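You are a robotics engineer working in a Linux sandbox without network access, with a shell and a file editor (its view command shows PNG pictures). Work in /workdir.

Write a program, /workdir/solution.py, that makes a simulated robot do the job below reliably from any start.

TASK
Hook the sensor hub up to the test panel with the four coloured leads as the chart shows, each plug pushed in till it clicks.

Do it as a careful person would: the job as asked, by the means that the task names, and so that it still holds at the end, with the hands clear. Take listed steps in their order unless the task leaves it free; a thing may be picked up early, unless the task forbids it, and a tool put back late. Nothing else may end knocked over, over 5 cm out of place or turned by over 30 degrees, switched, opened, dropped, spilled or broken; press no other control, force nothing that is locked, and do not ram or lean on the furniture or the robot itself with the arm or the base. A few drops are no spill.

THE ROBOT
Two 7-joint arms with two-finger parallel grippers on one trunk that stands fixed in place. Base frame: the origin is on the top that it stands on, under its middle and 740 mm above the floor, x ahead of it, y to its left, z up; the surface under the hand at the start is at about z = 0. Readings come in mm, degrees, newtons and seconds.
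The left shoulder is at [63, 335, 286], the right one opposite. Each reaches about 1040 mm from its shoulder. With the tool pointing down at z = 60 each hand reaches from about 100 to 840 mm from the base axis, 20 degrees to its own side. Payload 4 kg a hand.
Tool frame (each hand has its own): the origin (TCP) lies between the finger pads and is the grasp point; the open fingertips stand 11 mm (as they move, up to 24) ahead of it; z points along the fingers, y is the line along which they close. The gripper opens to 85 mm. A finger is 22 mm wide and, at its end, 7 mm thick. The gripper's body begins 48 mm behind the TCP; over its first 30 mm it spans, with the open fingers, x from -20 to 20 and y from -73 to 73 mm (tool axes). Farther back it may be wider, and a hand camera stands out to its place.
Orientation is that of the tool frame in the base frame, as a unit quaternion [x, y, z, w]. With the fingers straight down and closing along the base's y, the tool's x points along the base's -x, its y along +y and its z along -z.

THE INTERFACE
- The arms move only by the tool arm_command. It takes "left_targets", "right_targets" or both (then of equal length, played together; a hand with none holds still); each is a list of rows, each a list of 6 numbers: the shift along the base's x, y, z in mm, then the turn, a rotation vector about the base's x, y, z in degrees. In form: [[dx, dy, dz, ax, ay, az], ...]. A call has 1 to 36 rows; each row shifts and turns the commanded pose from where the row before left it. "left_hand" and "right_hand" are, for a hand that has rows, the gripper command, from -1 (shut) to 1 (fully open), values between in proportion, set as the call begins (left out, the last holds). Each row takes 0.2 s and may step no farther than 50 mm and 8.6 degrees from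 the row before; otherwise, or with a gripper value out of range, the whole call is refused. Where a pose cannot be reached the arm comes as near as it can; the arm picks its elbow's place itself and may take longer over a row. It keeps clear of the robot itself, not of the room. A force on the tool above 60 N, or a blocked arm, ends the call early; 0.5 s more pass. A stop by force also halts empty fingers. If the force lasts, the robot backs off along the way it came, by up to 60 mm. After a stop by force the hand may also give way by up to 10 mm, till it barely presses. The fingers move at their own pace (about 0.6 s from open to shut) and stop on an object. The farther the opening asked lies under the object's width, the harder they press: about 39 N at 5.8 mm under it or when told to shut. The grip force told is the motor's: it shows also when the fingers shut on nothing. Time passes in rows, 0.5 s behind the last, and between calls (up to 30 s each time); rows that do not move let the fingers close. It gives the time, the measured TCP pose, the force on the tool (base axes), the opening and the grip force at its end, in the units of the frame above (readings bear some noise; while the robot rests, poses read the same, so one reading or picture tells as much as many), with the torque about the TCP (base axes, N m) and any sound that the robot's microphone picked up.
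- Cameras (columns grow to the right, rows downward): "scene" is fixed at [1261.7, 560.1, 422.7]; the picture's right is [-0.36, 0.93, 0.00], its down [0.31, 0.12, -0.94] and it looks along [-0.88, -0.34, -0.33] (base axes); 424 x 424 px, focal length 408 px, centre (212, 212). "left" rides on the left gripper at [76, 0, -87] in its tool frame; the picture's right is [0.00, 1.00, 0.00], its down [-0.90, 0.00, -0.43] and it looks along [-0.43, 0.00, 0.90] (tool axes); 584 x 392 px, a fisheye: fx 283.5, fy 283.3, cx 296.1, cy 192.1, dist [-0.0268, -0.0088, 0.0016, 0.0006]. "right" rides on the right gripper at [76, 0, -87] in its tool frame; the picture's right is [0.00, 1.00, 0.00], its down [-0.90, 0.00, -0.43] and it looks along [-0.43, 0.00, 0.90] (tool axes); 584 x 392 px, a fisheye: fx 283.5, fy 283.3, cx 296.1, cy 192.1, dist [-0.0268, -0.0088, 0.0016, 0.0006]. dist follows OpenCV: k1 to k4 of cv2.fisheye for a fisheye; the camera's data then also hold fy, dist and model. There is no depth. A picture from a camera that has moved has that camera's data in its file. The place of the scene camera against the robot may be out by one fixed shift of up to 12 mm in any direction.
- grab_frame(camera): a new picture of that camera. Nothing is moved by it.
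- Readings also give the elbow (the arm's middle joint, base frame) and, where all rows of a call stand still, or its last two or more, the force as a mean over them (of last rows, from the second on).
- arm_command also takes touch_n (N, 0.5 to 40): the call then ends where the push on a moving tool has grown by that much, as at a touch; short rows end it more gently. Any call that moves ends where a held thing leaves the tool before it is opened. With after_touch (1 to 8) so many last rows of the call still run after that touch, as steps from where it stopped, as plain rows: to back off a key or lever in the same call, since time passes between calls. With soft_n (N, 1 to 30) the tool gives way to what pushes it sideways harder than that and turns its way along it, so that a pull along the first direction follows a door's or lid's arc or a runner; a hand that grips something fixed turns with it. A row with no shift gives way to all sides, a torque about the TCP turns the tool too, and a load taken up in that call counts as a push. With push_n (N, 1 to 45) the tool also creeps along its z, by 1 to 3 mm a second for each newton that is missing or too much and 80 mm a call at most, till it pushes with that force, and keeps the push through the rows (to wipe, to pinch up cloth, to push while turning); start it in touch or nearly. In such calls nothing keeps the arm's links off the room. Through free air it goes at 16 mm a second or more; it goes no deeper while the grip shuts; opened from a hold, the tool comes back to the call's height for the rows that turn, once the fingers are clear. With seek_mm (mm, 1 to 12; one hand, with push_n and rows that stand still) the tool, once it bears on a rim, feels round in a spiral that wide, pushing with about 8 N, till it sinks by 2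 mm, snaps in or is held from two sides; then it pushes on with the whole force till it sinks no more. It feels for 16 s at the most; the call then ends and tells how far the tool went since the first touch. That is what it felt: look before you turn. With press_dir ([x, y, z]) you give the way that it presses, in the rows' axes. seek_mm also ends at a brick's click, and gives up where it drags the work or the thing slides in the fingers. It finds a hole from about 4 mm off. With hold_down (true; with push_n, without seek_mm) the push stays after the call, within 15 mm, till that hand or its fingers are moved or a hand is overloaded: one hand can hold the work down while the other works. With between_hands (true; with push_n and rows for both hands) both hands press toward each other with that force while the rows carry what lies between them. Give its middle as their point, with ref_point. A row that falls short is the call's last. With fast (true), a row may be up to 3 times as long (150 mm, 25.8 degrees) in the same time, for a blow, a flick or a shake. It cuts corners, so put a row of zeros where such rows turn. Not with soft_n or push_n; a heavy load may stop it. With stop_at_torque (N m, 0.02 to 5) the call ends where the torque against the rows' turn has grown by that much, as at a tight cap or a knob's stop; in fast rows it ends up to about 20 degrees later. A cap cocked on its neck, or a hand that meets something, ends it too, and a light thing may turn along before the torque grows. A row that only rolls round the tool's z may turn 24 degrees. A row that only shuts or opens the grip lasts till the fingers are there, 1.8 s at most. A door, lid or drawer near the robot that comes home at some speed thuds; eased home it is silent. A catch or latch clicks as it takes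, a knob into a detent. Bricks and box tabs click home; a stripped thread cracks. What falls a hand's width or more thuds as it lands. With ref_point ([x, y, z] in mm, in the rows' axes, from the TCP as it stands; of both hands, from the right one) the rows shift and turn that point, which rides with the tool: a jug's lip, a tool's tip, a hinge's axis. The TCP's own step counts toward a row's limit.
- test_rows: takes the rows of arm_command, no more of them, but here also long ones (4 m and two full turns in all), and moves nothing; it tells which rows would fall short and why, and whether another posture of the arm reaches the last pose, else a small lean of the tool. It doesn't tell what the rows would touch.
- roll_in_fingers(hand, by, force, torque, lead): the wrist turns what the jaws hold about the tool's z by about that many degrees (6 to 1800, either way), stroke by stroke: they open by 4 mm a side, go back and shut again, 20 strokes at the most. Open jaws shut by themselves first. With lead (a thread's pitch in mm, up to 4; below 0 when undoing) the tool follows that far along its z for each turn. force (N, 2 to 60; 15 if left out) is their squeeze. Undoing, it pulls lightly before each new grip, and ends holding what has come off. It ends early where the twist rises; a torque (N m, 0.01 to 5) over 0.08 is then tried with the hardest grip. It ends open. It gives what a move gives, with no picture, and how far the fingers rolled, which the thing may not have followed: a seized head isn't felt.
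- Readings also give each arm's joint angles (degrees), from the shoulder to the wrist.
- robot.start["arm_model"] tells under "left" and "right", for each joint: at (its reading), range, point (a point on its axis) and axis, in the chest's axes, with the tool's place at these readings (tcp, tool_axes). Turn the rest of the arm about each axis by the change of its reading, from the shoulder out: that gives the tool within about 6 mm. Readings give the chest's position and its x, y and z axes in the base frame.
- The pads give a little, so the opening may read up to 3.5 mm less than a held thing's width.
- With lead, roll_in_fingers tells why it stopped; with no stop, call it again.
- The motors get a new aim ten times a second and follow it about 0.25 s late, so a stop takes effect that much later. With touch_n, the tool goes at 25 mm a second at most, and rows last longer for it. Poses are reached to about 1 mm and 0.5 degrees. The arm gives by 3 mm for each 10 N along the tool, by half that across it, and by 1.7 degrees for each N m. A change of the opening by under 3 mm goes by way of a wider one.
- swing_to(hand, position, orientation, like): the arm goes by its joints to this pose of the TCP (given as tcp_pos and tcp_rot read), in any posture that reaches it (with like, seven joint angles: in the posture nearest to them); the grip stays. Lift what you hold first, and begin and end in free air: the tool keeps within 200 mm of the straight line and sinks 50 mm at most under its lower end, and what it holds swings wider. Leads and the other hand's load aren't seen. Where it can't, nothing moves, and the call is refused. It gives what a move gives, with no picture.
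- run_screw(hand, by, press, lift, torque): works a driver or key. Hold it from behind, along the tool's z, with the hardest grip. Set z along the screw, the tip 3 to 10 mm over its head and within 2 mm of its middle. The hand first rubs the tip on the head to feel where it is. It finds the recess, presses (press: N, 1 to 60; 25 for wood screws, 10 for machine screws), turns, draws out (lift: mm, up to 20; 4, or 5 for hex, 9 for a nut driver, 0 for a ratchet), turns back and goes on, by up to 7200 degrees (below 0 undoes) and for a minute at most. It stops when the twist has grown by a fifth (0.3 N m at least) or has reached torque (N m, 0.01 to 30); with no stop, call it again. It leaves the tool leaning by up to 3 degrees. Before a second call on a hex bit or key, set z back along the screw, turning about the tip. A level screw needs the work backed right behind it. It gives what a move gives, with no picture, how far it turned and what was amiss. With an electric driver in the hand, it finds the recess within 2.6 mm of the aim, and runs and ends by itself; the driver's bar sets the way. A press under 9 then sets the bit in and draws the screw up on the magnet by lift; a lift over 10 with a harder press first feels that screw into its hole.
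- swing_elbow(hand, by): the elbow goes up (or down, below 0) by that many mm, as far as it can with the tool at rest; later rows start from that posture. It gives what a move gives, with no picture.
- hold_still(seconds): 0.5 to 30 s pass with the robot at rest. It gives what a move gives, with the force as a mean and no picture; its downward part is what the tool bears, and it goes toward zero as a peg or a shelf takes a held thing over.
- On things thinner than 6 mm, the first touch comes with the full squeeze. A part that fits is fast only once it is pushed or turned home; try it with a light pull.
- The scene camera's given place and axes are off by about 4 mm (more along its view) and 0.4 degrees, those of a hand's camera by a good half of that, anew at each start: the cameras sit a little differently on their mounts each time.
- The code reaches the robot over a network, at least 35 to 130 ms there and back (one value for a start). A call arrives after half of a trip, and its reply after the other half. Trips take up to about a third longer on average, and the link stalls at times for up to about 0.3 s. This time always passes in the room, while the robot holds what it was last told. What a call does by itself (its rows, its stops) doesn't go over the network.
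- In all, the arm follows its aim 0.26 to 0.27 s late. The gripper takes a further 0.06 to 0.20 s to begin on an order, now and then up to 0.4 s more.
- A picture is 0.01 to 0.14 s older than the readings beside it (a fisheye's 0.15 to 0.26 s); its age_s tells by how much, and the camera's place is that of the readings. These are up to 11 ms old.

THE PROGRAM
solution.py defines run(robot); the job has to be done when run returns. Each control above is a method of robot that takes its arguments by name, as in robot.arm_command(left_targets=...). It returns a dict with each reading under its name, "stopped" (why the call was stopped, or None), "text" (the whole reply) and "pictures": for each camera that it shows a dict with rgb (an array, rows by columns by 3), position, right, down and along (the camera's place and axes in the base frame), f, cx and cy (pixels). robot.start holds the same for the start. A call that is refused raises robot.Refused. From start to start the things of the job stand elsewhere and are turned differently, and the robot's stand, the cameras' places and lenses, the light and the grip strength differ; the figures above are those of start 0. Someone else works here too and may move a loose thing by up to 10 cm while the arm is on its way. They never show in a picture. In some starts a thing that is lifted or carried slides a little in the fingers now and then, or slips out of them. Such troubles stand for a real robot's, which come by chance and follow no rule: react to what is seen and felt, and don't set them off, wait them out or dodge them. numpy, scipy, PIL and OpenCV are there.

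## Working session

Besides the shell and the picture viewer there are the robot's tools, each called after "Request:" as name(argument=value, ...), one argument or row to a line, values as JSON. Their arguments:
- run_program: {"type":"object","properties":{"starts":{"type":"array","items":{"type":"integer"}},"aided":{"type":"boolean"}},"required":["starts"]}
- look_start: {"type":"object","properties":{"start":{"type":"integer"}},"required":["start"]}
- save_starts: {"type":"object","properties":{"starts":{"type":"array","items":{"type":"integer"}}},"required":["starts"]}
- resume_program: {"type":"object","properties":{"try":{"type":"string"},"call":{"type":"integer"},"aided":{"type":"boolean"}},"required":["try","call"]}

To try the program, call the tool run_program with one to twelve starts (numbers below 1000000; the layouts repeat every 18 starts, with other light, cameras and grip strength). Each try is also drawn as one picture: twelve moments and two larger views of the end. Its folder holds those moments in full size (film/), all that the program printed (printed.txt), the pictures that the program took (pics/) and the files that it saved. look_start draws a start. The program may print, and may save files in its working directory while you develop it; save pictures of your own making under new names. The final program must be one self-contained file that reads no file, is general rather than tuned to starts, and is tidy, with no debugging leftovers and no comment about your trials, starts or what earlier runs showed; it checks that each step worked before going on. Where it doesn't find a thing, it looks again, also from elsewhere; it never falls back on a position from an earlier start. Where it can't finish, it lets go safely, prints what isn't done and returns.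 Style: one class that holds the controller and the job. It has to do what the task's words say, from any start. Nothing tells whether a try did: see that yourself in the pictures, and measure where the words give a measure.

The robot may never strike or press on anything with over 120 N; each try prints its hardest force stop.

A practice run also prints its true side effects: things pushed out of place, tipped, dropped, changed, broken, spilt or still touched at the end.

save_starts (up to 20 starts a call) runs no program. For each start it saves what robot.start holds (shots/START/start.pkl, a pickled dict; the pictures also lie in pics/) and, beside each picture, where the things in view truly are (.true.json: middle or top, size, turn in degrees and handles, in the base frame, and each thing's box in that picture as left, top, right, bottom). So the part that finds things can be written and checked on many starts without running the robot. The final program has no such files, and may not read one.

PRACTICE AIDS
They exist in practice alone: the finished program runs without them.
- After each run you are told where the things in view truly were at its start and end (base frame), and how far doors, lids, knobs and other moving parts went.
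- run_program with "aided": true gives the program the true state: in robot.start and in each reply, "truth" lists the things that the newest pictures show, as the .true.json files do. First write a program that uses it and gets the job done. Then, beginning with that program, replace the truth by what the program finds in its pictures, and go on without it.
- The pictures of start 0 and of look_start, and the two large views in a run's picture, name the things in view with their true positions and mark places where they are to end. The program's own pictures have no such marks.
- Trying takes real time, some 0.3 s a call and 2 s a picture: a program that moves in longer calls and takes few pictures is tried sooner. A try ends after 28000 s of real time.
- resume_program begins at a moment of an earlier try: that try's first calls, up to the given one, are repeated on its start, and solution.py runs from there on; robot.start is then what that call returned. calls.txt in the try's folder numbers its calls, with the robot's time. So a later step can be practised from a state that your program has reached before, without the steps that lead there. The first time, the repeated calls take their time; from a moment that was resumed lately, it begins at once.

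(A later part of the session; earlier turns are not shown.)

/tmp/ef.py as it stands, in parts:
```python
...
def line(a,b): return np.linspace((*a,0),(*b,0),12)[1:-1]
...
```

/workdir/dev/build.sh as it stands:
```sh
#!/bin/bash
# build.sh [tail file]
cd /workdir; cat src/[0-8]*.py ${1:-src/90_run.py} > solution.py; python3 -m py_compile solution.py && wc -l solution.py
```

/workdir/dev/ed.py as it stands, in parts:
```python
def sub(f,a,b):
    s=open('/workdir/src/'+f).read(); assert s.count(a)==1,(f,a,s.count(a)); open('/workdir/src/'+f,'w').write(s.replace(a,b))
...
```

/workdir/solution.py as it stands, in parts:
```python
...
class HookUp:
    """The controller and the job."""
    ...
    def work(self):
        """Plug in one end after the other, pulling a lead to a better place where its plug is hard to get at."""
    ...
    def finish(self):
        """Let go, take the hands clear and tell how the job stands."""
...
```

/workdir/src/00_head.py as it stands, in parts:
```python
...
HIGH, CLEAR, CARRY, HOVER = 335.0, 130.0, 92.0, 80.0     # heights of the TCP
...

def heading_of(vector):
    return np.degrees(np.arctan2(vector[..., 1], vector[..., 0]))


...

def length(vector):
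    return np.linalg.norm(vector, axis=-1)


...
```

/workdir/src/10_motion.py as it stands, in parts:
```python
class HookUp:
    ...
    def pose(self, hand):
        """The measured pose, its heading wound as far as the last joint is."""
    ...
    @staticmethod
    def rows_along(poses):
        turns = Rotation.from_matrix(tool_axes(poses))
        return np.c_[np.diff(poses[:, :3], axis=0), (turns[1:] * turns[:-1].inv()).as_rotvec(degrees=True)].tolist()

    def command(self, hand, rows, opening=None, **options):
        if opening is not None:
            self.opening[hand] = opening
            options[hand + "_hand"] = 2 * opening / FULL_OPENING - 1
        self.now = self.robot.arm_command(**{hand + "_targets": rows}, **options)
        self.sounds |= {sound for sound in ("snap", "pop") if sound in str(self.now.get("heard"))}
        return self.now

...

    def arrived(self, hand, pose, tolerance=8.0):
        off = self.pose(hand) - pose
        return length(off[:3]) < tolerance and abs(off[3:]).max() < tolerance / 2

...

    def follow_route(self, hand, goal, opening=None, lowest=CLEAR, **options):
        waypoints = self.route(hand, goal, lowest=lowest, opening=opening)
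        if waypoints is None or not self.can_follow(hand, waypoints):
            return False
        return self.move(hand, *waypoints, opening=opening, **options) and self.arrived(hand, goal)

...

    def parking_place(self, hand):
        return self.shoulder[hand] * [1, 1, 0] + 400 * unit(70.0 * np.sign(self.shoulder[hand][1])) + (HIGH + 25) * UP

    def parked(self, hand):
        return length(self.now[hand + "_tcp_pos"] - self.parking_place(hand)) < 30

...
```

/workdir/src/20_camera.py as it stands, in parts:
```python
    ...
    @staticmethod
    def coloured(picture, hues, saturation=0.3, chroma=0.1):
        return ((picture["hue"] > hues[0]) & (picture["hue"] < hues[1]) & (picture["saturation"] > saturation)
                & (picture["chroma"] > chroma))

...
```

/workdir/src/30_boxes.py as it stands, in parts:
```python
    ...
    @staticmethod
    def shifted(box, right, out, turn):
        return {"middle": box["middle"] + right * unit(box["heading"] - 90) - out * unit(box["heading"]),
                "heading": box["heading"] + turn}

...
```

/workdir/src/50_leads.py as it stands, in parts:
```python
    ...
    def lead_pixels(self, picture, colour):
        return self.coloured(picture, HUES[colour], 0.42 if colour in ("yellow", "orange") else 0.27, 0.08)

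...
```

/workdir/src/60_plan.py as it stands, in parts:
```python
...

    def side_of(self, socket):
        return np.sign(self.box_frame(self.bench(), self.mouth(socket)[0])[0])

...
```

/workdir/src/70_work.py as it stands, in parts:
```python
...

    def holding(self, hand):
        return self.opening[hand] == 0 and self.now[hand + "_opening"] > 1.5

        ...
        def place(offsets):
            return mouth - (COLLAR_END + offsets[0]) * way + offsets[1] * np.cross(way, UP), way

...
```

```bash
cd /workdir/dev; python3 dg.py 020_start15,020_start33 0 99 | cut -c1-170; python3 dg.py 020_start0,020_start5,020_start4,020_start8 | cut -c1-170
```

```text
== 020_start15 30
0 69#35 p5 oP0(-161,68) l1.5/0/-12 h6 c1.5 d-0 s7:.63[-10,20,-2] IN
1 132#70 p9 pP0(-241,139) l0.6 h10 c0.1 d-1 *drop*
2 194#100 p12 gc0(-2,226) >(68,155) r6.6/15/0 h13 c1.6 d-1 d1 pulled
3 246#123 p15 gc0(264,222) >(264,122) r6.9 h16 c0.3 d0 d-1 pulled
4 306#146 p18 pP0(-214,76) l0.6 h19 c0.1 *slide* d0 s20:.67[-5,18,-4] IN
5 386#183 p22 yP1(236,147) r3.8 h23 c3.8 d-0 s24:.79[10,21,178] IN
6 458#215 p26 gP0(-105,219) l2.0/15/0 h27 c2.0 d1 *drop*
7 511#242 p29 gP0(-134,52) l4.1 h30 c3.5 *slide* d32 NOPINCH
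8 566#266 p32 oP1(332,35) r0.5 h33 c0.4 d0 s34:.78[11,16,179] IN
9 639#297 p36 yP0(-314,195) l1.5/0/12 h37 c1.5 d-1 s38:.63[-10,20,-1] *in* MISS
10 707#331 p40 gP0(-135,53) l4.1 h41 c0.4 d45 NOPINCH
11 757#355 p43 pP1(303,163) r3.8 h44 c3.8 d0 s45:.71[10,21,-181] IN
12 834#387 p47 gP1(374,143) r0.8 h48 c0.4 d0 s49:.76[11,16,-180] IN
13 913#423 p51 gP0(-133,53) l3.7 h52 c0.5 d42 NOPINCH
14 945#444 p54 gc0(117,153) >(217,153) r4.7 h55 c11.5 d4 NOPINCH NOPULL
15 981#463 p57 gc0(-24,118) >(-47,173) l4.5 h58 c11.5 d3 d6 pulled
16 1052#492 p60 yP0(-248,9) l1.8/15/0 h61 NOHOVER
17 1087#510 p63 yc0(-186,103) >(-115,173) l4.0 h64 c0.3 d0 d1 pulled
18 1159#539 p66 yP0(-169,133) l0.8 h67 c0.4 d-1 s68:.72[9,16,-181] IN
19 1237#574 p70 gP0(-126,79) l3.9 h71 c3.5 d6 NOPINCH
20 1286#599 p73 gP0(-130,77) l6.7 h74 c4.7 d15 NOPINCH
21 1330#623 p76 gc0(119,177) >(174,154) r5.1 h77 c11.7 d0 d0 pulled
22 1386#646 p79 gc0(95,138) >(150,161) r3.8 h80 h81 c0.3 d0 d12 pulled
23 1452#676 p83 gP0(-72,122) l3.5 h84 c3.5 d5 NOPINCH
24 1486#698 p86 gc0(209,149) >(166,191) r4.7 h87 c0.0 d0 CARRY! CARRY! d2 NOPULL
25 1540#723 p89 gc0(118,185) >(76,142) r5.7 h90 c0.0 d15 NOPINCH NOPULL
26 1578#741 p92 gc0(23,183) >(0,127) r5.7/15/0 h93 h94 c12.5 d3 d3 pulled
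27 1641#772 p96 gc0(44,164) >(86,121) l5.5/15/0 h97 c12.4 d-0 d-1 pulled
28 1706#800 p99 gc0(45,160) >(68,105) l5.8/15/0 h100 h101 c0.9 d0 d1 pulled
29 1778#830 p103 gP0(-50,159) l3.9 h104 c3.5 d1 s105:.63[-11,21,-1] MISS s106:.64[-7,19,-7] IN
== 020_start33 19
0 66#35 p5 oP0(-162,68) l1.5/0/-12 h6 c1.5 d-0 s7:.62[-9,21,-1] IN
1 144#72 p9 gc0(99,213) >(-48,64) r7.1/15/0 h10 NOHOVER
2 171#87 p12 gc0(-1,225) >(90,187) r7.8/15/0 h13 c1.6 d0 d1 pulled
3 232#113 p15 pP0(-242,141) l0.6 h16 c0.1 d0 *drop*
4 302#143 p18 pP0(-214,72) l0.6 h19 c0.1 *slide* d0 s20:.66[-6,18,-3] IN
5 383#181 p22 pP1(299,164) r0.5 h23 c0.4 d0 s24:.62[10,16,178] IN
6 457#214 p26 yP1(222,240) r4.2 h27 c3.8 d0 *drop*
7 526#243 p29 gP0(-73,244) l1.5/0/12 h30 c1.5 *slide* d-0 s31:.58[-18,20,-2] IN
8 620#281 p33 yP1(162,52) r3.8 h34 c3.8 d-1 s35:.66[-10,21,-2] IN
9 687#314 p37 gP1(273,216) r0.8 h38 c0.4 d0 s39:.71[10,17,179] *in* MISS
10 776#355 p41 gP1(248,4) r2.7/15/0 h42 NOHOVER
11 815#371 p44 oP1(331,34) r0.5 h45 c0.4 d0 s46:.70[10,16,-180] IN
12 900#405 p48 gP1(233,4) r2.8/15/0 h49 NOHOVER
13 934#423 p51 yP0(-319,198) l1.5/0/12 h52 c1.5 d-0 s53:.62[-10,20,-1] IN
14 1011#460 p55 gP1(238,4) r2.4/15/0 h56 NOHOVER
15 1035#475 p58 gP1(248,3) r5.5/-15/0 h59 NOHOVER
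16 1068#491 p61 gc1(108,123) >(69,215) r17.8/15/0 h62 h63 c12.5 d14 NOPINCH NOPULL
17 1111#514 p65 gc1(152,92) >(209,231) r9.6 h66 c0.3 d0 d-0 pulled
18 1174#540 p68 gP1(260,53) r0.6 h69 c0.1 d0 s70:.61[-10,16,-1] IN
== 020_start0 14
0 43#26 p5 pc0(-4,50) >(-4,260) l2.9 h6 c0.8 d0 d2 pulled
2 153#80 p12 pP0(-105,183) r0.6 h13 c0.1 d0 *drop*
3 213#109 p15 pP0(-102,123) r0.6 h16 c0.1 *slide* d0 s17:.67[-4,18,-4] IN
5 359#173 p23 oP0(-312,-4) r0.8 h24 c0.4 d0 *drop*
6 424#202 p26 oP0(-180,41) l0.8/15/0 h27 c0.7 *slide* d0 s28:.60[-14,21,15] IN
8 554#266 p34 gP1(265,303) l0.1 h35 c0.1 d0 s36:.67[-9,16,-1] *in* MISS
10 689#332 p42 gP1(190,12) l2.9/15/12 h43 NOHOVER
12 765#372 p49 gc1(188,88) >(82,194) l2.5 h50 c0.2 d0 d6 pulled
== 020_start5 16
1 158#75 p9 yP0(-339,155) >(-339,95) l1.3 h10 c1.0 d0 d1 pulled
2 214#100 p12 gc0(137,209) >(192,186) r5.8/15/0 h13 c1.2 d1 d-1 pulled
3 283#125 p15 pP1(245,144) r0.6 h16 c0.1 d0 *drop*
4 348#155 p18 gP0(-153,150) l1.9 h19 c1.9 *slide* d0 s20:.71[-2,15,-181] IN
6 493#222 p26 oP0(-278,75) l0.5 h27 c0.4 d0 *drop*
7 544#249 p29 pP1(243,133) r0.1 h30 c0.1 *slide* d0 s31:.62[-15,16,-1] IN
8 627#290 p33 pP0(-285,161) l0.5 h34 c0.4 d-1 s35:.61[10,16,174] MISS s36:.70[8,16,178] IN
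9 750#342 p38 oP0(-277,57) l0.8 h39 c0.4 d0 s40:.71[12,17,-182] *in* MISS
10 839#381 p42 oP0(-211,3) l2.3/15/0 h43 NOHOVER
12 960#435 p49 oc0(-154,74) >(-154,284) l4.2/-15/0 h50 c1.0 d0 NOPINCH NOPULL
13 1009#460 p52 oc0(-111,110) >(-111,260) l3.6 h53 c0.3 d0 d-1 pulled
== 020_start4 20
0 69#34 p5 pP1(175,47) >(281,153) r4.6/0/-12 h6 NOHOVER
1 121#52 p8 pc1(-31,82) >(49,276) r5.2/15/0 h9 NOHOVER
2 169#68 p11 oP0(-243,21) >(-243,121) r4.2/-15/12 h12 c2.9 d-0 d-2 pulled
3 236#92 p14 pc1(-70,78) >(-140,149) l6.7 h15 c0.3 d0 d1 pulled
5 380#153 p21 pc1(-295,96) >(-337,54) l7.5/15/0 h22 c1.0 d0 d-1 pulled
6 451#178 p24 gP0(-140,236) l2.6/15/12 h25 c2.2 d-0 noroute CARRY! *drop*
7 512#206 p27 oP1(285,86) r0.5 h28 c0.4 *slide* d0 s29:.70[6,15,179] IN
8 583#238 p31 pc1(6,79) >(200,159) r1.9 h32 c0.3 d0 d-1 pulled
10 717#300 p38 gP0(-139,235) l2.6/15/12 h39 c2.2 d-0 *drop*
11 783#330 p41 gP0(-122,37) l1.1/15/0 h42 c2.0 *slide* d-1 s43:.62[-6,19,18] IN
13 945#416 p49 yP0(-325,200) l1.0 h50 c0.3 d-0 s51:.61[-10,16,-1] *in* MISS
15 1092#486 p57 yP0(-201,6) l3.9/15/-12 h58 NOHOVER
16 1116#501 p60 yP0(-207,6) l5.1/-15/0 h61 c4.4 d0 NOPINCH
17 1166#526 p63 yc0(-212,83) >(-212,143) l3.9 h64 c0.6 d-1 d-2 pulled
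== 020_start8 15
1 105#59 p9 yP0(-244,222) l0.1 h10 c0.1 d0 *drop*
2 146#83 p12 oP1(234,45) l4.0/-15/12 h13 c3.9 *slide* d-0 s14:.66[-6,17,-16] MISS s15:.66[-7,18,-17] IN
4 281#148 p21 yP1(272,231) >(272,171) l1.0 h22 c0.7 d-1 d-0 pulled
5 327#170 p24 gP1(230,245) l0.1 h25 c0.1 d-0 *drop*
6 373#194 p27 gP1(209,48) l0.7 h28 c0.6 *slide* d-1 s29:.74[14,17,-183] IN
8 503#260 p35 gP0(-238,291) l0.1 h36 c0.1 d-1 s37:.61[-10,17,-2] *in* MISS
11 713#355 p47 gc0(-86,118) >(19,224) l3.9 h48 NOHOVER
12 731#367 p50 gc0(-91,75) >(-91,285) l13.7 h51 c12.2 d1 CARRY! d-0 NOPULL
13 787#391 p53 gP0(-78,37) l4.2/15/12 h54 noroute NOHOVER
```

```bash
cd /workdir; cat > src/90_run.py <<'E'


def run(robot):
    job = HookUp(robot)
    try:
        job.work()
    except (RuntimeError, robot.Refused) as trouble:
        print("giving up:", trouble)
    finally:
        job.finish()
E
dev/build.sh; grep -n -i -E "open\(|pickle|truth|trial|earlier run|debug|log\." solution.py; awk 'length>120' solution.py; python3 - <<'E'
import ast,re
s=open('/workdir/solution.py').read(); t=ast.parse(s)
names=[n.name for n in ast.walk(t) if isinstance(n,ast.FunctionDef)]+[x.id for n in t.body if isinstance(n,ast.Assign) for tt in n.targets for x in ast.walk(tt) if isinstance(x,ast.Name)]
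names+=[a.asname or a.name for n in t.body if isinstance(n,(ast.Import,ast.ImportFrom)) for a in n.names]
print('used once:',[n for n in names if len(re.findall(r'\b'+n+r'\b',s))<2])
print('no doc:',[n.name for n in ast.walk(t) if isinstance(n,ast.FunctionDef) and not ast.get_docstring(n)])
E
grep -n -B3 -A2 -- "# -----" solution.py | head -70; sed -n 1,60p solution.py
```

```text
1335 solution.py
used once: ['run', '__init__']
no doc: ['heading_of', 'length', 'run', '__init__', 'rows_along', 'command', 'arrived', 'follow_route', 'parking_place', 'parked', 'coloured', 'shifted', 'lead_pixels', 'side_of', 'holding', 'shortfall', 'arcs', 'nudges', 'clearness', 'within', 'near', 'drawn', 'match', 'reach', 'clearness', 'score', 'place']
220-        self.sounds = set()    # "snap" of a plug going in, "pop" of one coming out
221-        self.hold = dict.fromkeys(HANDS)    # a held plug's x, z and tilt in the tool frame
222-
223:    # ---------------------------------------------------------------- the arms
224-
225-    def pose(self, hand):
--
481-                                               like=self.plain_posture(hand))
482-        return True
483-
484:    # ---------------------------------------------------------------- pictures
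485-
486-    @staticmethod
--
577-        grid = np.array(list(itertools.product(rights, outs, heights)), float)
578-        return box["middle"] * [1, 1, 0] + grid @ np.array([unit(box["heading"] - 90), -unit(box["heading"]), UP])
579-
580:    # ---------------------------------------------------------------- the boxes
581-
582-    def spot_panel(self, pictures):
--
683-                return [sample(picture, picture["grey"], label + offset * right) for offset in SOCKET_OFFSETS]
684-        raise RuntimeError("a box's sockets can't be made out")
685-
686:    # ---------------------------------------------------------------- the chart
687-
688-    def read_chart(self, picture, labels):
--
739-                    return
740-        raise RuntimeError("the chart can't be read")
741-
742:    # ---------------------------------------------------------------- the leads
743-
744-    def lead_pixels(self, picture, colour):
--
917-        along = np.r_[0, np.cumsum(length(np.diff(line, axis=0)))]
918-        return np.array([np.interp(np.arange(0, along[-1], TRACE_STEP), along, values) for values in line.T]).T
919-
920:    # ---------------------------------------------------------------- choosing the next step
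921-
922-    def open_sockets(self, colour):
--
1100-                ranked.append((remoteness / 30 + trouble - urgency, step))
1101-        return min(ranked, key=lambda entry: entry[0], default=(0, None))[1]
1102-
1103:    # ---------------------------------------------------------------- handling a lead
1104-
1105-    def come_down(self, hand, pose, beyond):
--
1263-        self.lay_down(hand, step["pose"] + np.r_[shifts[room.argmax()], 0, 0, 0], step["pose"])
1264-        return False
1265-
1266:    # ---------------------------------------------------------------- the job
1267-
1268-    def inspect(self):
"""Hook the sensor hub up to the test panel with the four coloured leads, as the chart shows.

Units are mm, degrees and newtons, in the base frame. A hand's pose is the array
[x, y, z, heading, pitch, roll]: with pitch and roll at zero the fingers point straight down and
the tool's -x, along which a held plug points, has that heading. Headings are not wrapped, so they
also tell how far the wrist is wound.
"""
import contextlib
import itertools

import cv2
import numpy as np
from scipy import ndimage, optimize, sparse
from scipy.sparse import csgraph
from scipy.spatial import cKDTree
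from scipy.spatial.transform import Rotation

HANDS = ("left", "right")
UP = np.array([0.0, 0.0, 1.0])
HUES = {"yellow": (39, 72), "orange": (8, 38), "green": (85, 165), "purple": (250, 320)}
PANEL_HUE = (180, 232)
BOX_NAMES = ("hub", "panel")

# The boxes: each has a row of four sockets in its face, with a label over each.
BOX_LENGTH, BOX_DEPTH, BOX_HEIGHT = 192.0, 64.0, 88.0
SOCKET_Z, SOCKET_OFFSETS = 52.0, 45.0 * np.array([-1.5, -0.5, 0.5, 1.5])
RING_RADIUS, HOLE_RADIUS, RING_HEIGHT = 10.5, 6.0, 1.0
LABEL_RISE, LABEL_SIZE = 24.5, (18.0, 16.0)
CHART_HEIGHT, CHART_LEAN, CHART_MIDDLE = 265.0, 30.0, 190.0

# A plug, along its axis from where the coloured body meets the collar.
PLUG_RADIUS, NOSE_RADIUS, CABLE_RADIUS = 8.0, 4.2, 2.5
PLUG_STATIONS = np.array([-42.0, -33.6, -33.5, -26.0, -19.7, 0.0])
PLUG_RADII = np.array([2.5, 2.5, 3.45, 4.85, 8.0, 8.0])
COLLAR_END, NOSE_END, LEAD_LENGTH = 15.5, 26.0, 560.0
SEATED = NOSE_END - COLLAR_END

# The arm and its hand.
WRIST_BACK, UPPER_ARM, FOREARM = 310.0, 421.0, 314.0
FINGER_TIP, FINGER_WIDTH, FINGER_THICKNESS = 23.5, 22.0, 7.0
FINGER_OUTLINE = np.array([(9.3, 8.4, 0), (9.3, 8.4, -24.5), (9.3, 2.9, -24.5), (9.3, 2.9, 10.3), (9.3, 0, 10.3),
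                           (-9.7, 0, 10.3), (-9.7, 0, -24.5)])
CAMERA_PLACE = np.array([76.0, 0.0, -87.0])
CAMERA_AXES = np.array([[0.0, 1.0, 0.0], [-0.903, 0.0, -0.43], [-0.43, 0.0, 0.903]])
FULL_OPENING, GRASP_OPENING = 85.0, 28.0
HIGH, CLEAR, CARRY, HOVER = 335.0, 130.0, 92.0, 80.0     # heights of the TCP
ON_TABLE, OVER_CABLES = 1.0, 6.0                         # heights of the fingertips at a grasp

TOUCH, TUG = 3.0, 5.0                                    # forces that end a descent, and the carrying of a lead
PUSHES = (14, 18, 22, 28)                                # forces to push a plug in with, one after the other
NOSE_UP = (5.0, 9.0, 2.0)                                # tilts to offer a plug at, as it dips under the push

DEAR = 8.0              # what plugging in may cost before the plug is pulled to a better place instead
POOR = 10.0             # what a step may cost before it is put off till other leads are out of its way
MOST_STEPS = 80
TRACE_STEP = 15.0


def unit(heading):
    """Level unit vector(s) with that heading."""
```

```bash
cd /workdir/dev; python3 - <<'E'
from ed import *
def doc(f,line,text):
    ind=' '*(len(line)-len(line.lstrip())+4); sub(f,line+'\n',line+'\n'+ind+'"""'+text+'"""\n')
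doc('00_head.py','def heading_of(vector):','Direction of the vector(s) seen from above.')
doc('00_head.py','def length(vector):','Length of the vector(s).')
doc('10_motion.py','    def rows_along(poses):','The rows of an arm command that lead from pose to pose.')
doc('10_motion.py','    def command(self, hand, rows, opening=None, **options):','Send rows to an arm, and keep the readings and sounds that come back.')
doc('10_motion.py','    def arrived(self, hand, pose, tolerance=8.0):','Whether the hand is at the pose.')
doc('10_motion.py','    def follow_route(self, hand, goal, opening=None, lowest=CLEAR, **options):','Go to the goal by a clear way; true if the hand got there.')
doc('10_motion.py','    def parking_place(self, hand):','Where a hand waits, high up on its own side.')
doc('10_motion.py','    def parked(self, hand):','Whether the hand is at its parking place.')
doc('20_camera.py','    def coloured(picture, hues, saturation=0.3, chroma=0.1):','Mask of the pixels that are clearly of those hues.')
doc('30_boxes.py','    def shifted(box, right, out, turn):','The box, moved along and out of its face and turned.')
doc('50_leads.py','    def lead_pixels(self, picture, colour):',"Mask of the pixels that have a lead's colour.")
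doc('60_plan.py','    def side_of(self, socket):','-1 for a socket of the left box, 1 for one of the right box.')
doc('70_work.py','    def holding(self, hand):','Whether the fingers are shut on something.')
sub('00_head.py','MOST_STEPS = 80\nTRACE_STEP = 15.0\n','MOST_STEPS = 80         # pulls and attempts to plug in, before giving up\nTRACE_STEP = 15.0       # distance between the points along a traced cable\n')
E
./build.sh; cp ../solution.py solution_final_a.py; md5sum ../solution.py
```

```text
1348 solution.py
eb0bb4f8a22b66a3f30d2447e17036de  ../solution.py
```

Request:
run_program(
  starts=[72015,72004,72016,72011,72013,72014,72017,72003,72009,72012,72033,72008],
)

```text
start 72015: the program ran to its end; ended at 831 s after 384 calls; force stops 0; side effects: none; picture: runs/021_start72015/film.png
truly, at the start (base frame, mm): green lead middle [318.0, -465.0, 3.0]; green plug middle [115.0, -282.0, 8.0], turned 41.0 degrees; green plug middle [518.0, -651.0, 8.0], turned 33.0 degrees; yellow lead middle [217.0, -347.0, 4.0]; yellow plug middle [32.0, -139.0, 8.0], turned 35.0 degrees; yellow plug middle [391.0, -562.0, 8.0], turned -131.0 degrees; purple lead middle [322.0, -363.0, 3.0]; purple plug middle [134.0, -164.0, 8.0], turned 115.0 degrees; purple plug middle [509.0, -563.0, 8.0], turned 68.0 degrees; orange lead middle [454.0, -352.0, 3.0]; orange plug middle [241.0, -170.0, 8.0], turned 54.0 degrees; orange plug middle [668.0, -532.0, 8.0], turned 60.0 degrees; hook-up chart middle [600.0, -96.0, 133.0], turned -51.0 degrees
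truly, at the end (base frame, mm): green lead middle [345.0, -375.0, 28.0]; green plug middle [319.0, -172.0, 51.0], turned -44.0 degrees; green plug middle [529.0, -382.0, 51.0], turned -178.0 degrees; yellow lead middle [290.0, -316.0, 28.0]; yellow plug middle [255.0, -108.0, 52.0], turned -47.0 degrees; yellow plug middle [496.0, -349.0, 52.0], turned 152.0 degrees; purple lead middle [331.0, -347.0, 22.0]; purple plug middle [351.0, -206.0, 51.0], turned 47.0 degrees; purple plug middle [463.0, -318.0, 52.0], turned -47.0 degrees; orange lead middle [365.0, -313.0, 27.0]; orange plug middle [287.0, -140.0, 51.0], turned 124.0 degrees; orange plug middle [432.0, -285.0, 52.0], turned -166.0 degrees
from the left, the hub takes yellow orange green purple and the panel orange purple yellow green
orange clicked into the hub
purple clicked into the hub
purple clicked into the panel
yellow clicked into the panel
orange clicked into the panel
yellow clicked into the hub
green clicked into the panel
green clicked into the hub
done: all four leads are plugged in at both ends

start 72004: the program ran to its end; ended at 908 s after 424 calls; force stops 0; side effects: none; picture: runs/021_start72004/film.png
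truly, at the start (base frame, mm): green lead middle [344.0, -482.0, 3.0]; green plug middle [138.0, -301.0, 8.0], turned 52.0 degrees; green plug middle [548.0, -665.0, 8.0], turned 53.0 degrees; yellow lead middle [224.0, -297.0, 3.0]; yellow plug middle [4.0, -123.0, 8.0], turned 56.0 degrees; yellow plug middle [444.0, -471.0, 8.0], turned 62.0 degrees; purple lead middle [282.0, -221.0, 4.0]; purple plug middle [77.0, -39.0, 8.0], turned -148.0 degrees; purple plug middle [494.0, -392.0, 8.0], turned -34.0 degrees; orange lead middle [387.0, -300.0, 3.0]; orange plug middle [216.0, -79.0, 8.0], turned 56.0 degrees; orange plug middle [559.0, -521.0, 8.0], turned 158.0 degrees; hook-up chart middle [596.0, -111.0, 133.0], turned -37.0 degrees
truly, at the end (base frame, mm): green lead middle [335.0, -370.0, 24.0]; green plug middle [320.0, -173.0, 52.0], turned -44.0 degrees; green plug middle [529.0, -382.0, 51.0], turned -50.0 degrees; yellow lead middle [293.0, -311.0, 24.0]; yellow plug middle [255.0, -108.0, 51.0], turned -1.0 degrees; yellow plug middle [496.0, -349.0, 51.0], turned 164.0 degrees; purple lead middle [301.0, -293.0, 24.0]; purple plug middle [350.0, -205.0, 53.0], turned -63.0 degrees; purple plug middle [463.0, -317.0, 51.0], turned -74.0 degrees; orange lead middle [284.0, -288.0, 24.0]; orange plug middle [287.0, -140.0, 51.0], turned -48.0 degrees; orange plug middle [432.0, -284.0, 52.0], turned -50.0 degrees
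from the left, the hub takes yellow orange green purple and the panel orange purple yellow green
purple clicked into the panel
yellow clicked into the panel
orange clicked into the panel
green clicked into the hub
yellow clicked into the hub
green clicked into the panel
purple clicked into the hub
orange clicked into the hub
done: all four leads are plugged in at both ends

start 72016: the program ran to its end; ended at 2445 s after 1160 calls; force stops 0; side effects: none; picture: runs/021_start72016/film.png
truly, at the start (base frame, mm): green lead middle [288.0, -463.0, 3.0]; green plug middle [103.0, -261.0, 8.0], turned 46.0 degrees; green plug middle [471.0, -667.0, 8.0], turned 46.0 degrees; yellow lead middle [401.0, -362.0, 3.0]; yellow plug middle [181.0, -190.0, 8.0], turned 53.0 degrees; yellow plug middle [625.0, -530.0, 8.0], turned 52.0 degrees; purple lead middle [242.0, -274.0, 3.0]; purple plug middle [44.0, -85.0, 8.0], turned 98.0 degrees; purple plug middle [438.0, -465.0, 8.0], turned 63.0 degrees; orange lead middle [426.0, -357.0, 4.0]; orange plug middle [263.0, -131.0, 8.0], turned 37.0 degrees; orange plug middle [591.0, -578.0, 8.0], turned -127.0 degrees; hook-up chart middle [484.0, -27.0, 133.0], turned -41.0 degrees
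truly, at the end (base frame, mm): green lead middle [375.0, -368.0, 41.0]; green plug middle [320.0, -173.0, 52.0], turned -43.0 degrees; green plug middle [528.0, -383.0, 51.0], turned -46.0 degrees; yellow lead middle [285.0, -305.0, 26.0]; yellow plug middle [254.0, -108.0, 51.0], turned 62.0 degrees; yellow plug middle [496.0, -350.0, 52.0], turned -48.0 degrees; purple lead middle [304.0, -320.0, 32.0]; purple plug middle [352.0, -205.0, 52.0], turned -45.0 degrees; purple plug middle [464.0, -317.0, 51.0], turned -73.0 degrees; orange lead middle [276.0, -305.0, 33.0]; orange plug middle [287.0, -140.0, 51.0], turned 145.0 degrees; orange plug middle [431.0, -285.0, 52.0], turned -49.0 degrees
from the left, the hub takes yellow orange green purple and the panel orange purple yellow green
orange clicked into the hub
yellow clicked into the hub
purple clicked into the panel
orange clicked into the panel
yellow clicked into the panel
green clicked into the panel
purple clicked into the hub
green clicked into the hub
done: all four leads are plugged in at both ends

start 72011: the program ran to its end; ended at 745 s after 350 calls; force stops 0; side effects: none; picture: runs/021_start72011/film.png
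truly, at the start (base frame, mm): green lead middle [186.0, -337.0, 3.0]; green plug middle [32.0, -111.0, 8.0], turned 37.0 degrees; green plug middle [338.0, -565.0, 8.0], turned 34.0 degrees; yellow lead middle [298.0, -438.0, 4.0]; yellow plug middle [108.0, -232.0, 9.0], turned -46.0 degrees; yellow plug middle [489.0, -643.0, 8.0], turned 40.0 degrees; purple lead middle [298.0, -234.0, 3.0]; purple plug middle [155.0, 0.0, 8.0], turned 167.0 degrees; purple plug middle [433.0, -473.0, 8.0], turned 48.0 degrees; orange lead middle [380.0, -375.0, 5.0]; orange plug middle [179.0, -194.0, 8.0], turned 37.0 degrees; orange plug middle [587.0, -549.0, 8.0], turned 34.0 degrees; hook-up chart middle [567.0, -96.0, 133.0], turned -41.0 degrees
truly, at the end (base frame, mm): green lead middle [327.0, -355.0, 25.0]; green plug middle [319.0, -173.0, 51.0], turned -41.0 degrees; green plug middle [529.0, -382.0, 51.0], turned 169.0 degrees; yellow lead middle [298.0, -321.0, 23.0]; yellow plug middle [254.0, -109.0, 51.0], turned 131.0 degrees; yellow plug middle [496.0, -350.0, 51.0], turned 178.0 degrees; purple lead middle [314.0, -294.0, 24.0]; purple plug middle [352.0, -205.0, 52.0], turned -45.0 degrees; purple plug middle [463.0, -318.0, 51.0], turned -113.0 degrees; orange lead middle [326.0, -315.0, 25.0]; orange plug middle [287.0, -140.0, 52.0], turned 82.0 degrees; orange plug middle [431.0, -285.0, 51.0], turned -67.0 degrees
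from the left, the hub takes yellow orange green purple and the panel orange purple yellow green
orange clicked into the hub
yellow clicked into the hub
purple clicked into the panel
green clicked into the panel
green clicked into the hub
yellow clicked into the panel
purple clicked into the hub
orange clicked into the panel
done: all four leads are plugged in at both ends

start 72013: the program ran to its end; ended at 1108 s after 528 calls; force stops 0; side effects: none; picture: runs/021_start72013/film.png
truly, at the start (base frame, mm): green lead middle [337.0, 410.0, 3.0]; green plug middle [498.0, 632.0, 8.0], turned -22.0 degrees; green plug middle [172.0, 191.0, 8.0], turned 3.0 degrees; yellow lead middle [158.0, 324.0, 3.0]; yellow plug middle [316.0, 555.0, 8.0], turned -30.0 degrees; yellow plug middle [0.0, 92.0, 8.0], turned -24.0 degrees; purple lead middle [264.0, 267.0, 3.0]; purple plug middle [441.0, 475.0, 8.0], turned 34.0 degrees; purple plug middle [84.0, 60.0, 8.0], turned -15.0 degrees; orange lead middle [391.0, 301.0, 3.0]; orange plug middle [577.0, 510.0, 8.0], turned -37.0 degrees; orange plug middle [205.0, 91.0, 8.0], turned -31.0 degrees; hook-up chart middle [604.0, 94.0, 133.0], turned -141.0 degrees
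truly, at the end (base frame, mm): green lead middle [292.0, 315.0, 22.0]; green plug middle [464.0, 317.0, 52.0], turned -120.0 degrees; green plug middle [254.0, 109.0, 52.0], turned 54.0 degrees; yellow lead middle [322.0, 342.0, 24.0]; yellow plug middle [528.0, 382.0, 52.0], turned 36.0 degrees; yellow plug middle [287.0, 141.0, 51.0], turned -140.0 degrees; purple lead middle [262.0, 291.0, 26.0]; purple plug middle [431.0, 285.0, 52.0], turned 34.0 degrees; purple plug middle [319.0, 174.0, 53.0], turned 21.0 degrees; orange lead middle [325.0, 321.0, 24.0]; orange plug middle [496.0, 349.0, 52.0], turned 47.0 degrees; orange plug middle [351.0, 205.0, 51.0], turned -135.0 degrees
from the left, the hub takes yellow orange green purple and the panel orange purple yellow green
purple clicked into the hub
green clicked into the panel
green clicked into the hub
yellow clicked into the hub
yellow clicked into the panel
orange clicked into the panel
orange clicked into the hub
purple clicked into the panel
done: all four leads are plugged in at both ends

start 72014: the program ran to its end; ended at 719 s after 367 calls; force stops 0; side effects: none; picture: runs/021_start72014/film.png
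truly, at the start (base frame, mm): green lead middle [201.0, -329.0, 5.0]; green plug middle [53.0, -100.0, 8.0], turned 33.0 degrees; green plug middle [347.0, -558.0, 8.0], turned -144.0 degrees; yellow lead middle [205.0, -297.0, 6.0]; yellow plug middle [438.0, -445.0, 8.0], turned 45.0 degrees; purple lead middle [378.0, -287.0, 3.0]; purple plug middle [174.0, -104.0, 8.0], turned 101.0 degrees; purple plug middle [581.0, -471.0, 8.0], turned 66.0 degrees; orange lead middle [416.0, -378.0, 3.0]; orange plug middle [216.0, -181.0, 8.0], turned 49.0 degrees; orange plug middle [616.0, -574.0, 8.0], turned 55.0 degrees; hook-up chart middle [624.0, -160.0, 133.0], turned -53.0 degrees
truly, at the end (base frame, mm): green lead middle [319.0, -331.0, 22.0]; green plug middle [318.0, -173.0, 51.0], turned -40.0 degrees; green plug middle [527.0, -382.0, 52.0], turned 147.0 degrees; yellow lead middle [287.0, -306.0, 20.0]; yellow plug middle [254.0, -107.0, 51.0], turned -41.0 degrees; yellow plug middle [496.0, -349.0, 51.0], turned -148.0 degrees; purple lead middle [394.0, -321.0, 21.0]; purple plug middle [352.0, -205.0, 52.0], turned 58.0 degrees; purple plug middle [464.0, -317.0, 51.0], turned -46.0 degrees; orange lead middle [355.0, -315.0, 28.0]; orange plug middle [287.0, -140.0, 51.0], turned 22.0 degrees; orange plug middle [431.0, -285.0, 51.0], turned -50.0 degrees
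from the left, the hub takes yellow orange green purple and the panel orange purple yellow green
orange clicked into the hub
yellow clicked into the panel
purple clicked into the hub
green clicked into the panel
purple clicked into the panel
orange clicked into the panel
yellow clicked into the hub
green clicked into the hub
done: all four leads are plugged in at both ends

start 72017: the program ran to its end; ended at 679 s after 339 calls; force stops 0; side effects: none; picture: runs/021_start72017/film.png
truly, at the start (base frame, mm): green lead middle [595.0, 68.0, 3.0]; green plug middle [406.0, -130.0, 8.0], turned 140.0 degrees; green plug middle [786.0, 264.0, 8.0], turned 141.0 degrees; yellow lead middle [605.0, 165.0, 3.0]; yellow plug middle [377.0, 3.0, 8.0], turned 130.0 degrees; yellow plug middle [833.0, 328.0, 8.0], turned 136.0 degrees; purple lead middle [495.0, 142.0, 3.0]; purple plug middle [293.0, -44.0, 8.0], turned -156.0 degrees; purple plug middle [698.0, 326.0, 8.0], turned 158.0 degrees; orange lead middle [515.0, 304.0, 3.0]; orange plug middle [297.0, 127.0, 8.0], turned 134.0 degrees; orange plug middle [731.0, 482.0, 8.0], turned 139.0 degrees; hook-up chart middle [314.0, 493.0, 133.0], turned 37.0 degrees
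truly, at the end (base frame, mm): green lead middle [511.0, 194.0, 28.0]; green plug middle [315.0, 177.0, 51.0], turned -136.0 degrees; green plug middle [524.0, 386.0, 52.0], turned -137.0 degrees; yellow lead middle [455.0, 146.0, 24.0]; yellow plug middle [249.0, 113.0, 51.0], turned 98.0 degrees; yellow plug middle [491.0, 354.0, 51.0], turned 41.0 degrees; purple lead middle [494.0, 170.0, 22.0]; purple plug middle [346.0, 210.0, 52.0], turned 88.0 degrees; purple plug middle [459.0, 323.0, 52.0], turned -131.0 degrees; orange lead middle [470.0, 175.0, 26.0]; orange plug middle [281.0, 145.0, 52.0], turned 48.0 degrees; orange plug middle [426.0, 290.0, 52.0], turned 46.0 degrees; hook-up chart middle [314.0, 493.0, 133.0], turned 37.0 degrees
from the left, the hub takes yellow orange green purple and the panel orange purple yellow green
orange clicked into the hub
yellow clicked into the hub
purple clicked into the hub
purple clicked into the panel
yellow clicked into the panel
green clicked into the hub
orange clicked into the panel
green clicked into the panel
done: all four leads are plugged in at both ends

start 72003: the program ran to its end; ended at 1060 s after 476 calls; force stops 0; side effects: none; picture: runs/021_start72003/film.png
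truly, at the start (base frame, mm): green lead middle [379.0, -421.0, 3.0]; green plug middle [199.0, -214.0, 8.0], turned 44.0 degrees; green plug middle [556.0, -630.0, 8.0], turned 45.0 degrees; yellow lead middle [285.0, -391.0, 3.0]; yellow plug middle [92.0, -188.0, 8.0], turned 48.0 degrees; yellow plug middle [480.0, -592.0, 8.0], turned 54.0 degrees; purple lead middle [449.0, -321.0, 3.0]; purple plug middle [264.0, -119.0, 8.0], turned 114.0 degrees; purple plug middle [632.0, -525.0, 8.0], turned 67.0 degrees; orange lead middle [375.0, -288.0, 3.0]; orange plug middle [189.0, -80.0, 8.0], turned 46.0 degrees; orange plug middle [563.0, -496.0, 8.0], turned 52.0 degrees; hook-up chart middle [540.0, -81.0, 133.0], turned -45.0 degrees
truly, at the end (base frame, mm): green lead middle [359.0, -367.0, 20.0]; green plug middle [319.0, -173.0, 51.0], turned -10.0 degrees; green plug middle [529.0, -382.0, 51.0], turned -52.0 degrees; yellow lead middle [311.0, -318.0, 23.0]; yellow plug middle [255.0, -108.0, 51.0], turned -37.0 degrees; yellow plug middle [496.0, -350.0, 52.0], turned -44.0 degrees; purple lead middle [342.0, -367.0, 28.0]; purple plug middle [352.0, -206.0, 52.0], turned -42.0 degrees; purple plug middle [463.0, -317.0, 51.0], turned -131.0 degrees; orange lead middle [343.0, -255.0, 30.0]; orange plug middle [287.0, -140.0, 51.0], turned -20.0 degrees; orange plug middle [430.0, -285.0, 51.0], turned -49.0 degrees
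from the left, the hub takes yellow orange green purple and the panel orange purple yellow green
green clicked into the hub
orange clicked into the hub
orange clicked into the panel
yellow clicked into the hub
yellow clicked into the panel
purple clicked into the hub
green clicked into the panel
purple clicked into the panel
done: all four leads are plugged in at both ends

start 72009: the program ran to its end; ended at 1644 s after 731 calls; force stops 0; side effects: none; picture: runs/021_start72009/film.png
truly, at the start (base frame, mm): green lead middle [198.0, -302.0, 4.0]; green plug middle [-20.0, -136.0, 8.0], turned -115.0 degrees; green plug middle [399.0, -485.0, 8.0], turned 36.0 degrees; yellow lead middle [310.0, -433.0, 3.0]; yellow plug middle [127.0, -227.0, 8.0], turned -104.0 degrees; yellow plug middle [494.0, -643.0, 8.0], turned 28.0 degrees; purple lead middle [427.0, -324.0, 4.0]; purple plug middle [239.0, -127.0, 8.0], turned 41.0 degrees; purple plug middle [600.0, -536.0, 8.0], turned -138.0 degrees; orange lead middle [342.0, -194.0, 3.0]; orange plug middle [177.0, 27.0, 8.0], turned 27.0 degrees; orange plug middle [487.0, -424.0, 8.0], turned -135.0 degrees; hook-up chart middle [611.0, -157.0, 133.0], turned -52.0 degrees
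truly, at the end (base frame, mm): green lead middle [324.0, -315.0, 22.0]; green plug middle [319.0, -172.0, 52.0], turned -24.0 degrees; green plug middle [528.0, -382.0, 51.0], turned 135.0 degrees; yellow lead middle [332.0, -304.0, 24.0]; yellow plug middle [254.0, -108.0, 52.0], turned -44.0 degrees; yellow plug middle [496.0, -351.0, 52.0], turned -43.0 degrees; purple lead middle [395.0, -368.0, 28.0]; purple plug middle [352.0, -206.0, 52.0], turned -19.0 degrees; purple plug middle [464.0, -317.0, 51.0], turned -159.0 degrees; orange lead middle [308.0, -329.0, 19.0]; orange plug middle [287.0, -141.0, 51.0], turned -43.0 degrees; orange plug middle [431.0, -285.0, 51.0], turned 138.0 degrees
from the left, the hub takes yellow orange green purple and the panel orange purple yellow green
purple clicked into the hub
green clicked into the panel
green clicked into the hub
yellow clicked into the panel
orange clicked into the hub
yellow clicked into the hub
purple clicked into the panel
orange clicked into the panel
done: all four leads are plugged in at both ends

start 72012: the program ran to its end; ended at 679 s after 318 calls; force stops 0; side effects: none; picture: runs/021_start72012/film.png
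truly, at the start (base frame, mm): green lead middle [176.0, -321.0, 3.0]; green plug middle [391.0, -490.0, 8.0], turned 56.0 degrees; yellow lead middle [263.0, -247.0, 4.0]; yellow plug middle [39.0, -79.0, 8.0], turned 79.0 degrees; yellow plug middle [488.0, -414.0, 9.0], turned -33.0 degrees; purple lead middle [420.0, -385.0, 3.0]; purple plug middle [269.0, -156.0, 8.0], turned 62.0 degrees; purple plug middle [568.0, -615.0, 8.0], turned 149.0 degrees; orange lead middle [373.0, -428.0, 3.0]; orange plug middle [214.0, -197.0, 8.0], turned -64.0 degrees; orange plug middle [534.0, -657.0, 8.0], turned 44.0 degrees; hook-up chart middle [531.0, -31.0, 133.0], turned -50.0 degrees
truly, at the end (base frame, mm): green lead middle [331.0, -364.0, 24.0]; green plug middle [320.0, -173.0, 52.0], turned -45.0 degrees; green plug middle [528.0, -383.0, 51.0], turned 160.0 degrees; yellow lead middle [289.0, -312.0, 22.0]; yellow plug middle [254.0, -107.0, 52.0], turned -58.0 degrees; yellow plug middle [496.0, -349.0, 51.0], turned 141.0 degrees; purple lead middle [364.0, -367.0, 29.0]; purple plug middle [351.0, -206.0, 51.0], turned -31.0 degrees; purple plug middle [464.0, -317.0, 53.0], turned -42.0 degrees; orange lead middle [281.0, -325.0, 23.0]; orange plug middle [287.0, -140.0, 52.0], turned -34.0 degrees; orange plug middle [430.0, -285.0, 51.0], turned -51.0 degrees
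from the left, the hub takes yellow orange green purple and the panel orange purple yellow green
purple clicked into the hub
yellow clicked into the panel
orange clicked into the hub
green clicked into the panel
yellow clicked into the hub
orange clicked into the panel
green clicked into the hub
purple clicked into the panel
done: all four leads are plugged in at both ends

start 72033: the program ran to its end; ended at 1004 s after 447 calls; force stops 0; side effects: none; picture: runs/021_start72033/film.png
truly, at the start (base frame, mm): green lead middle [318.0, -465.0, 3.0]; green plug middle [115.0, -282.0, 8.0], turned 41.0 degrees; green plug middle [518.0, -651.0, 8.0], turned 33.0 degrees; yellow lead middle [217.0, -347.0, 4.0]; yellow plug middle [32.0, -139.0, 8.0], turned 35.0 degrees; yellow plug middle [391.0, -562.0, 8.0], turned -131.0 degrees; purple lead middle [322.0, -363.0, 3.0]; purple plug middle [134.0, -164.0, 8.0], turned 115.0 degrees; purple plug middle [509.0, -563.0, 8.0], turned 68.0 degrees; orange lead middle [454.0, -352.0, 3.0]; orange plug middle [241.0, -170.0, 8.0], turned 54.0 degrees; orange plug middle [668.0, -532.0, 8.0], turned 60.0 degrees; hook-up chart middle [600.0, -96.0, 133.0], turned -51.0 degrees
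truly, at the end (base frame, mm): green lead middle [339.0, -373.0, 26.0]; green plug middle [320.0, -173.0, 52.0], turned -44.0 degrees; green plug middle [529.0, -382.0, 51.0], turned -49.0 degrees; yellow lead middle [282.0, -301.0, 24.0]; yellow plug middle [255.0, -108.0, 51.0], turned -45.0 degrees; yellow plug middle [496.0, -350.0, 51.0], turned -46.0 degrees; purple lead middle [339.0, -343.0, 25.0]; purple plug middle [352.0, -205.0, 52.0], turned 45.0 degrees; purple plug middle [464.0, -317.0, 52.0], turned -47.0 degrees; orange lead middle [328.0, -302.0, 21.0]; orange plug middle [287.0, -140.0, 51.0], turned 120.0 degrees; orange plug middle [431.0, -285.0, 51.0], turned -175.0 degrees
from the left, the hub takes yellow orange green purple and the panel orange purple yellow green
orange clicked into the hub
purple clicked into the hub
purple clicked into the panel
yellow clicked into the panel
orange clicked into the panel
green clicked into the panel
yellow clicked into the hub
green clicked into the hub
done: all four leads are plugged in at both ends

start 72008: the program ran to its end; ended at 673 s after 366 calls; force stops 0; side effects: none; picture: runs/021_start72008/film.png
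truly, at the start (base frame, mm): green lead middle [538.0, 39.0, 3.0]; green plug middle [367.0, -176.0, 8.0], turned 145.0 degrees; green plug middle [711.0, 251.0, 8.0], turned 146.0 degrees; yellow lead middle [561.0, 126.0, 3.0]; yellow plug middle [359.0, -68.0, 8.0], turned 138.0 degrees; yellow plug middle [762.0, 321.0, 8.0], turned 144.0 degrees; purple lead middle [519.0, 256.0, 3.0]; purple plug middle [343.0, 46.0, 8.0], turned -149.0 degrees; purple plug middle [696.0, 465.0, 8.0], turned 165.0 degrees; orange lead middle [364.0, 210.0, 3.0]; orange plug middle [153.0, 25.0, 8.0], turned 136.0 degrees; orange plug middle [573.0, 396.0, 8.0], turned 142.0 degrees; hook-up chart middle [307.0, 497.0, 133.0], turned 38.0 degrees
truly, at the end (base frame, mm): green lead middle [492.0, 182.0, 26.0]; green plug middle [314.0, 178.0, 51.0], turned 53.0 degrees; green plug middle [524.0, 386.0, 53.0], turned 130.0 degrees; yellow lead middle [460.0, 151.0, 24.0]; yellow plug middle [249.0, 113.0, 51.0], turned 148.0 degrees; yellow plug middle [491.0, 354.0, 51.0], turned 41.0 degrees; purple lead middle [478.0, 208.0, 28.0]; purple plug middle [346.0, 210.0, 52.0], turned -156.0 degrees; purple plug middle [458.0, 322.0, 52.0], turned 43.0 degrees; orange lead middle [446.0, 178.0, 24.0]; orange plug middle [282.0, 145.0, 51.0], turned 129.0 degrees; orange plug middle [427.0, 289.0, 52.0], turned 46.0 degrees; hook-up chart middle [307.0, 497.0, 133.0], turned 38.0 degrees
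from the left, the hub takes yellow orange green purple and the panel orange purple yellow green
purple clicked into the hub
yellow clicked into the hub
green clicked into the panel
green clicked into the hub
orange clicked into the hub
yellow clicked into the panel
purple clicked into the panel
orange clicked into the panel
done: all four leads are plugged in at both ends
```

```bash
cd /workdir/runs; sed -n '1,4p;60,75p' 021_start72016/calls.txt | cut -c1-200; cat 021_*/calls.txt | sed -E 's/[0-9.]+/N/g' | cut -c1-90 | sort | uniq -c | sort -rn | head -20; ls 021_start72016 021_start72016/film; ls 021_start72016/pics | wc -l; ls 021_start72016/pics | head
```

```text
1 1.2 s test_rows
2 8.8 s arm_command
3 8.8 s test_rows
4 11.2 s arm_command
60 126.7 s test_rows
61 134.6 s arm_command
62 135.4 s arm_command
63 136.4 s hold_still
64 136.4 s grab_frame
65 139.3 s test_rows
66 144.0 s arm_command
67 145.0 s hold_still
68 145.1 s grab_frame
69 146.0 s test_rows
70 146.8 s arm_command
71 151.4 s arm_command
72 152.1 s arm_command
73 153.5 s arm_command
74 153.6 s test_rows
75 161.2 s arm_command
   3081 N N s arm_command
   1307 N N s test_rows
    751 N N s hold_still
    751 N N s grab_frame
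021_start72016:
calls.txt
film
film.png
pics
printed.txt
solution.py

021_start72016/film:
00_0s.png
01_66s.png
02_127s.png
03_204s.png
04_326s.png
05_522s.png
06_849s.png
07_1059s.png
08_1305s.png
09_1606s.png
10_1989s.png
11_2445s.png
336
000_left.json
000_left.png
000_right.json
000_right.png
000_scene.json
000_scene.png
007_right.json
007_right.png
016_left.json
016_left.png
```

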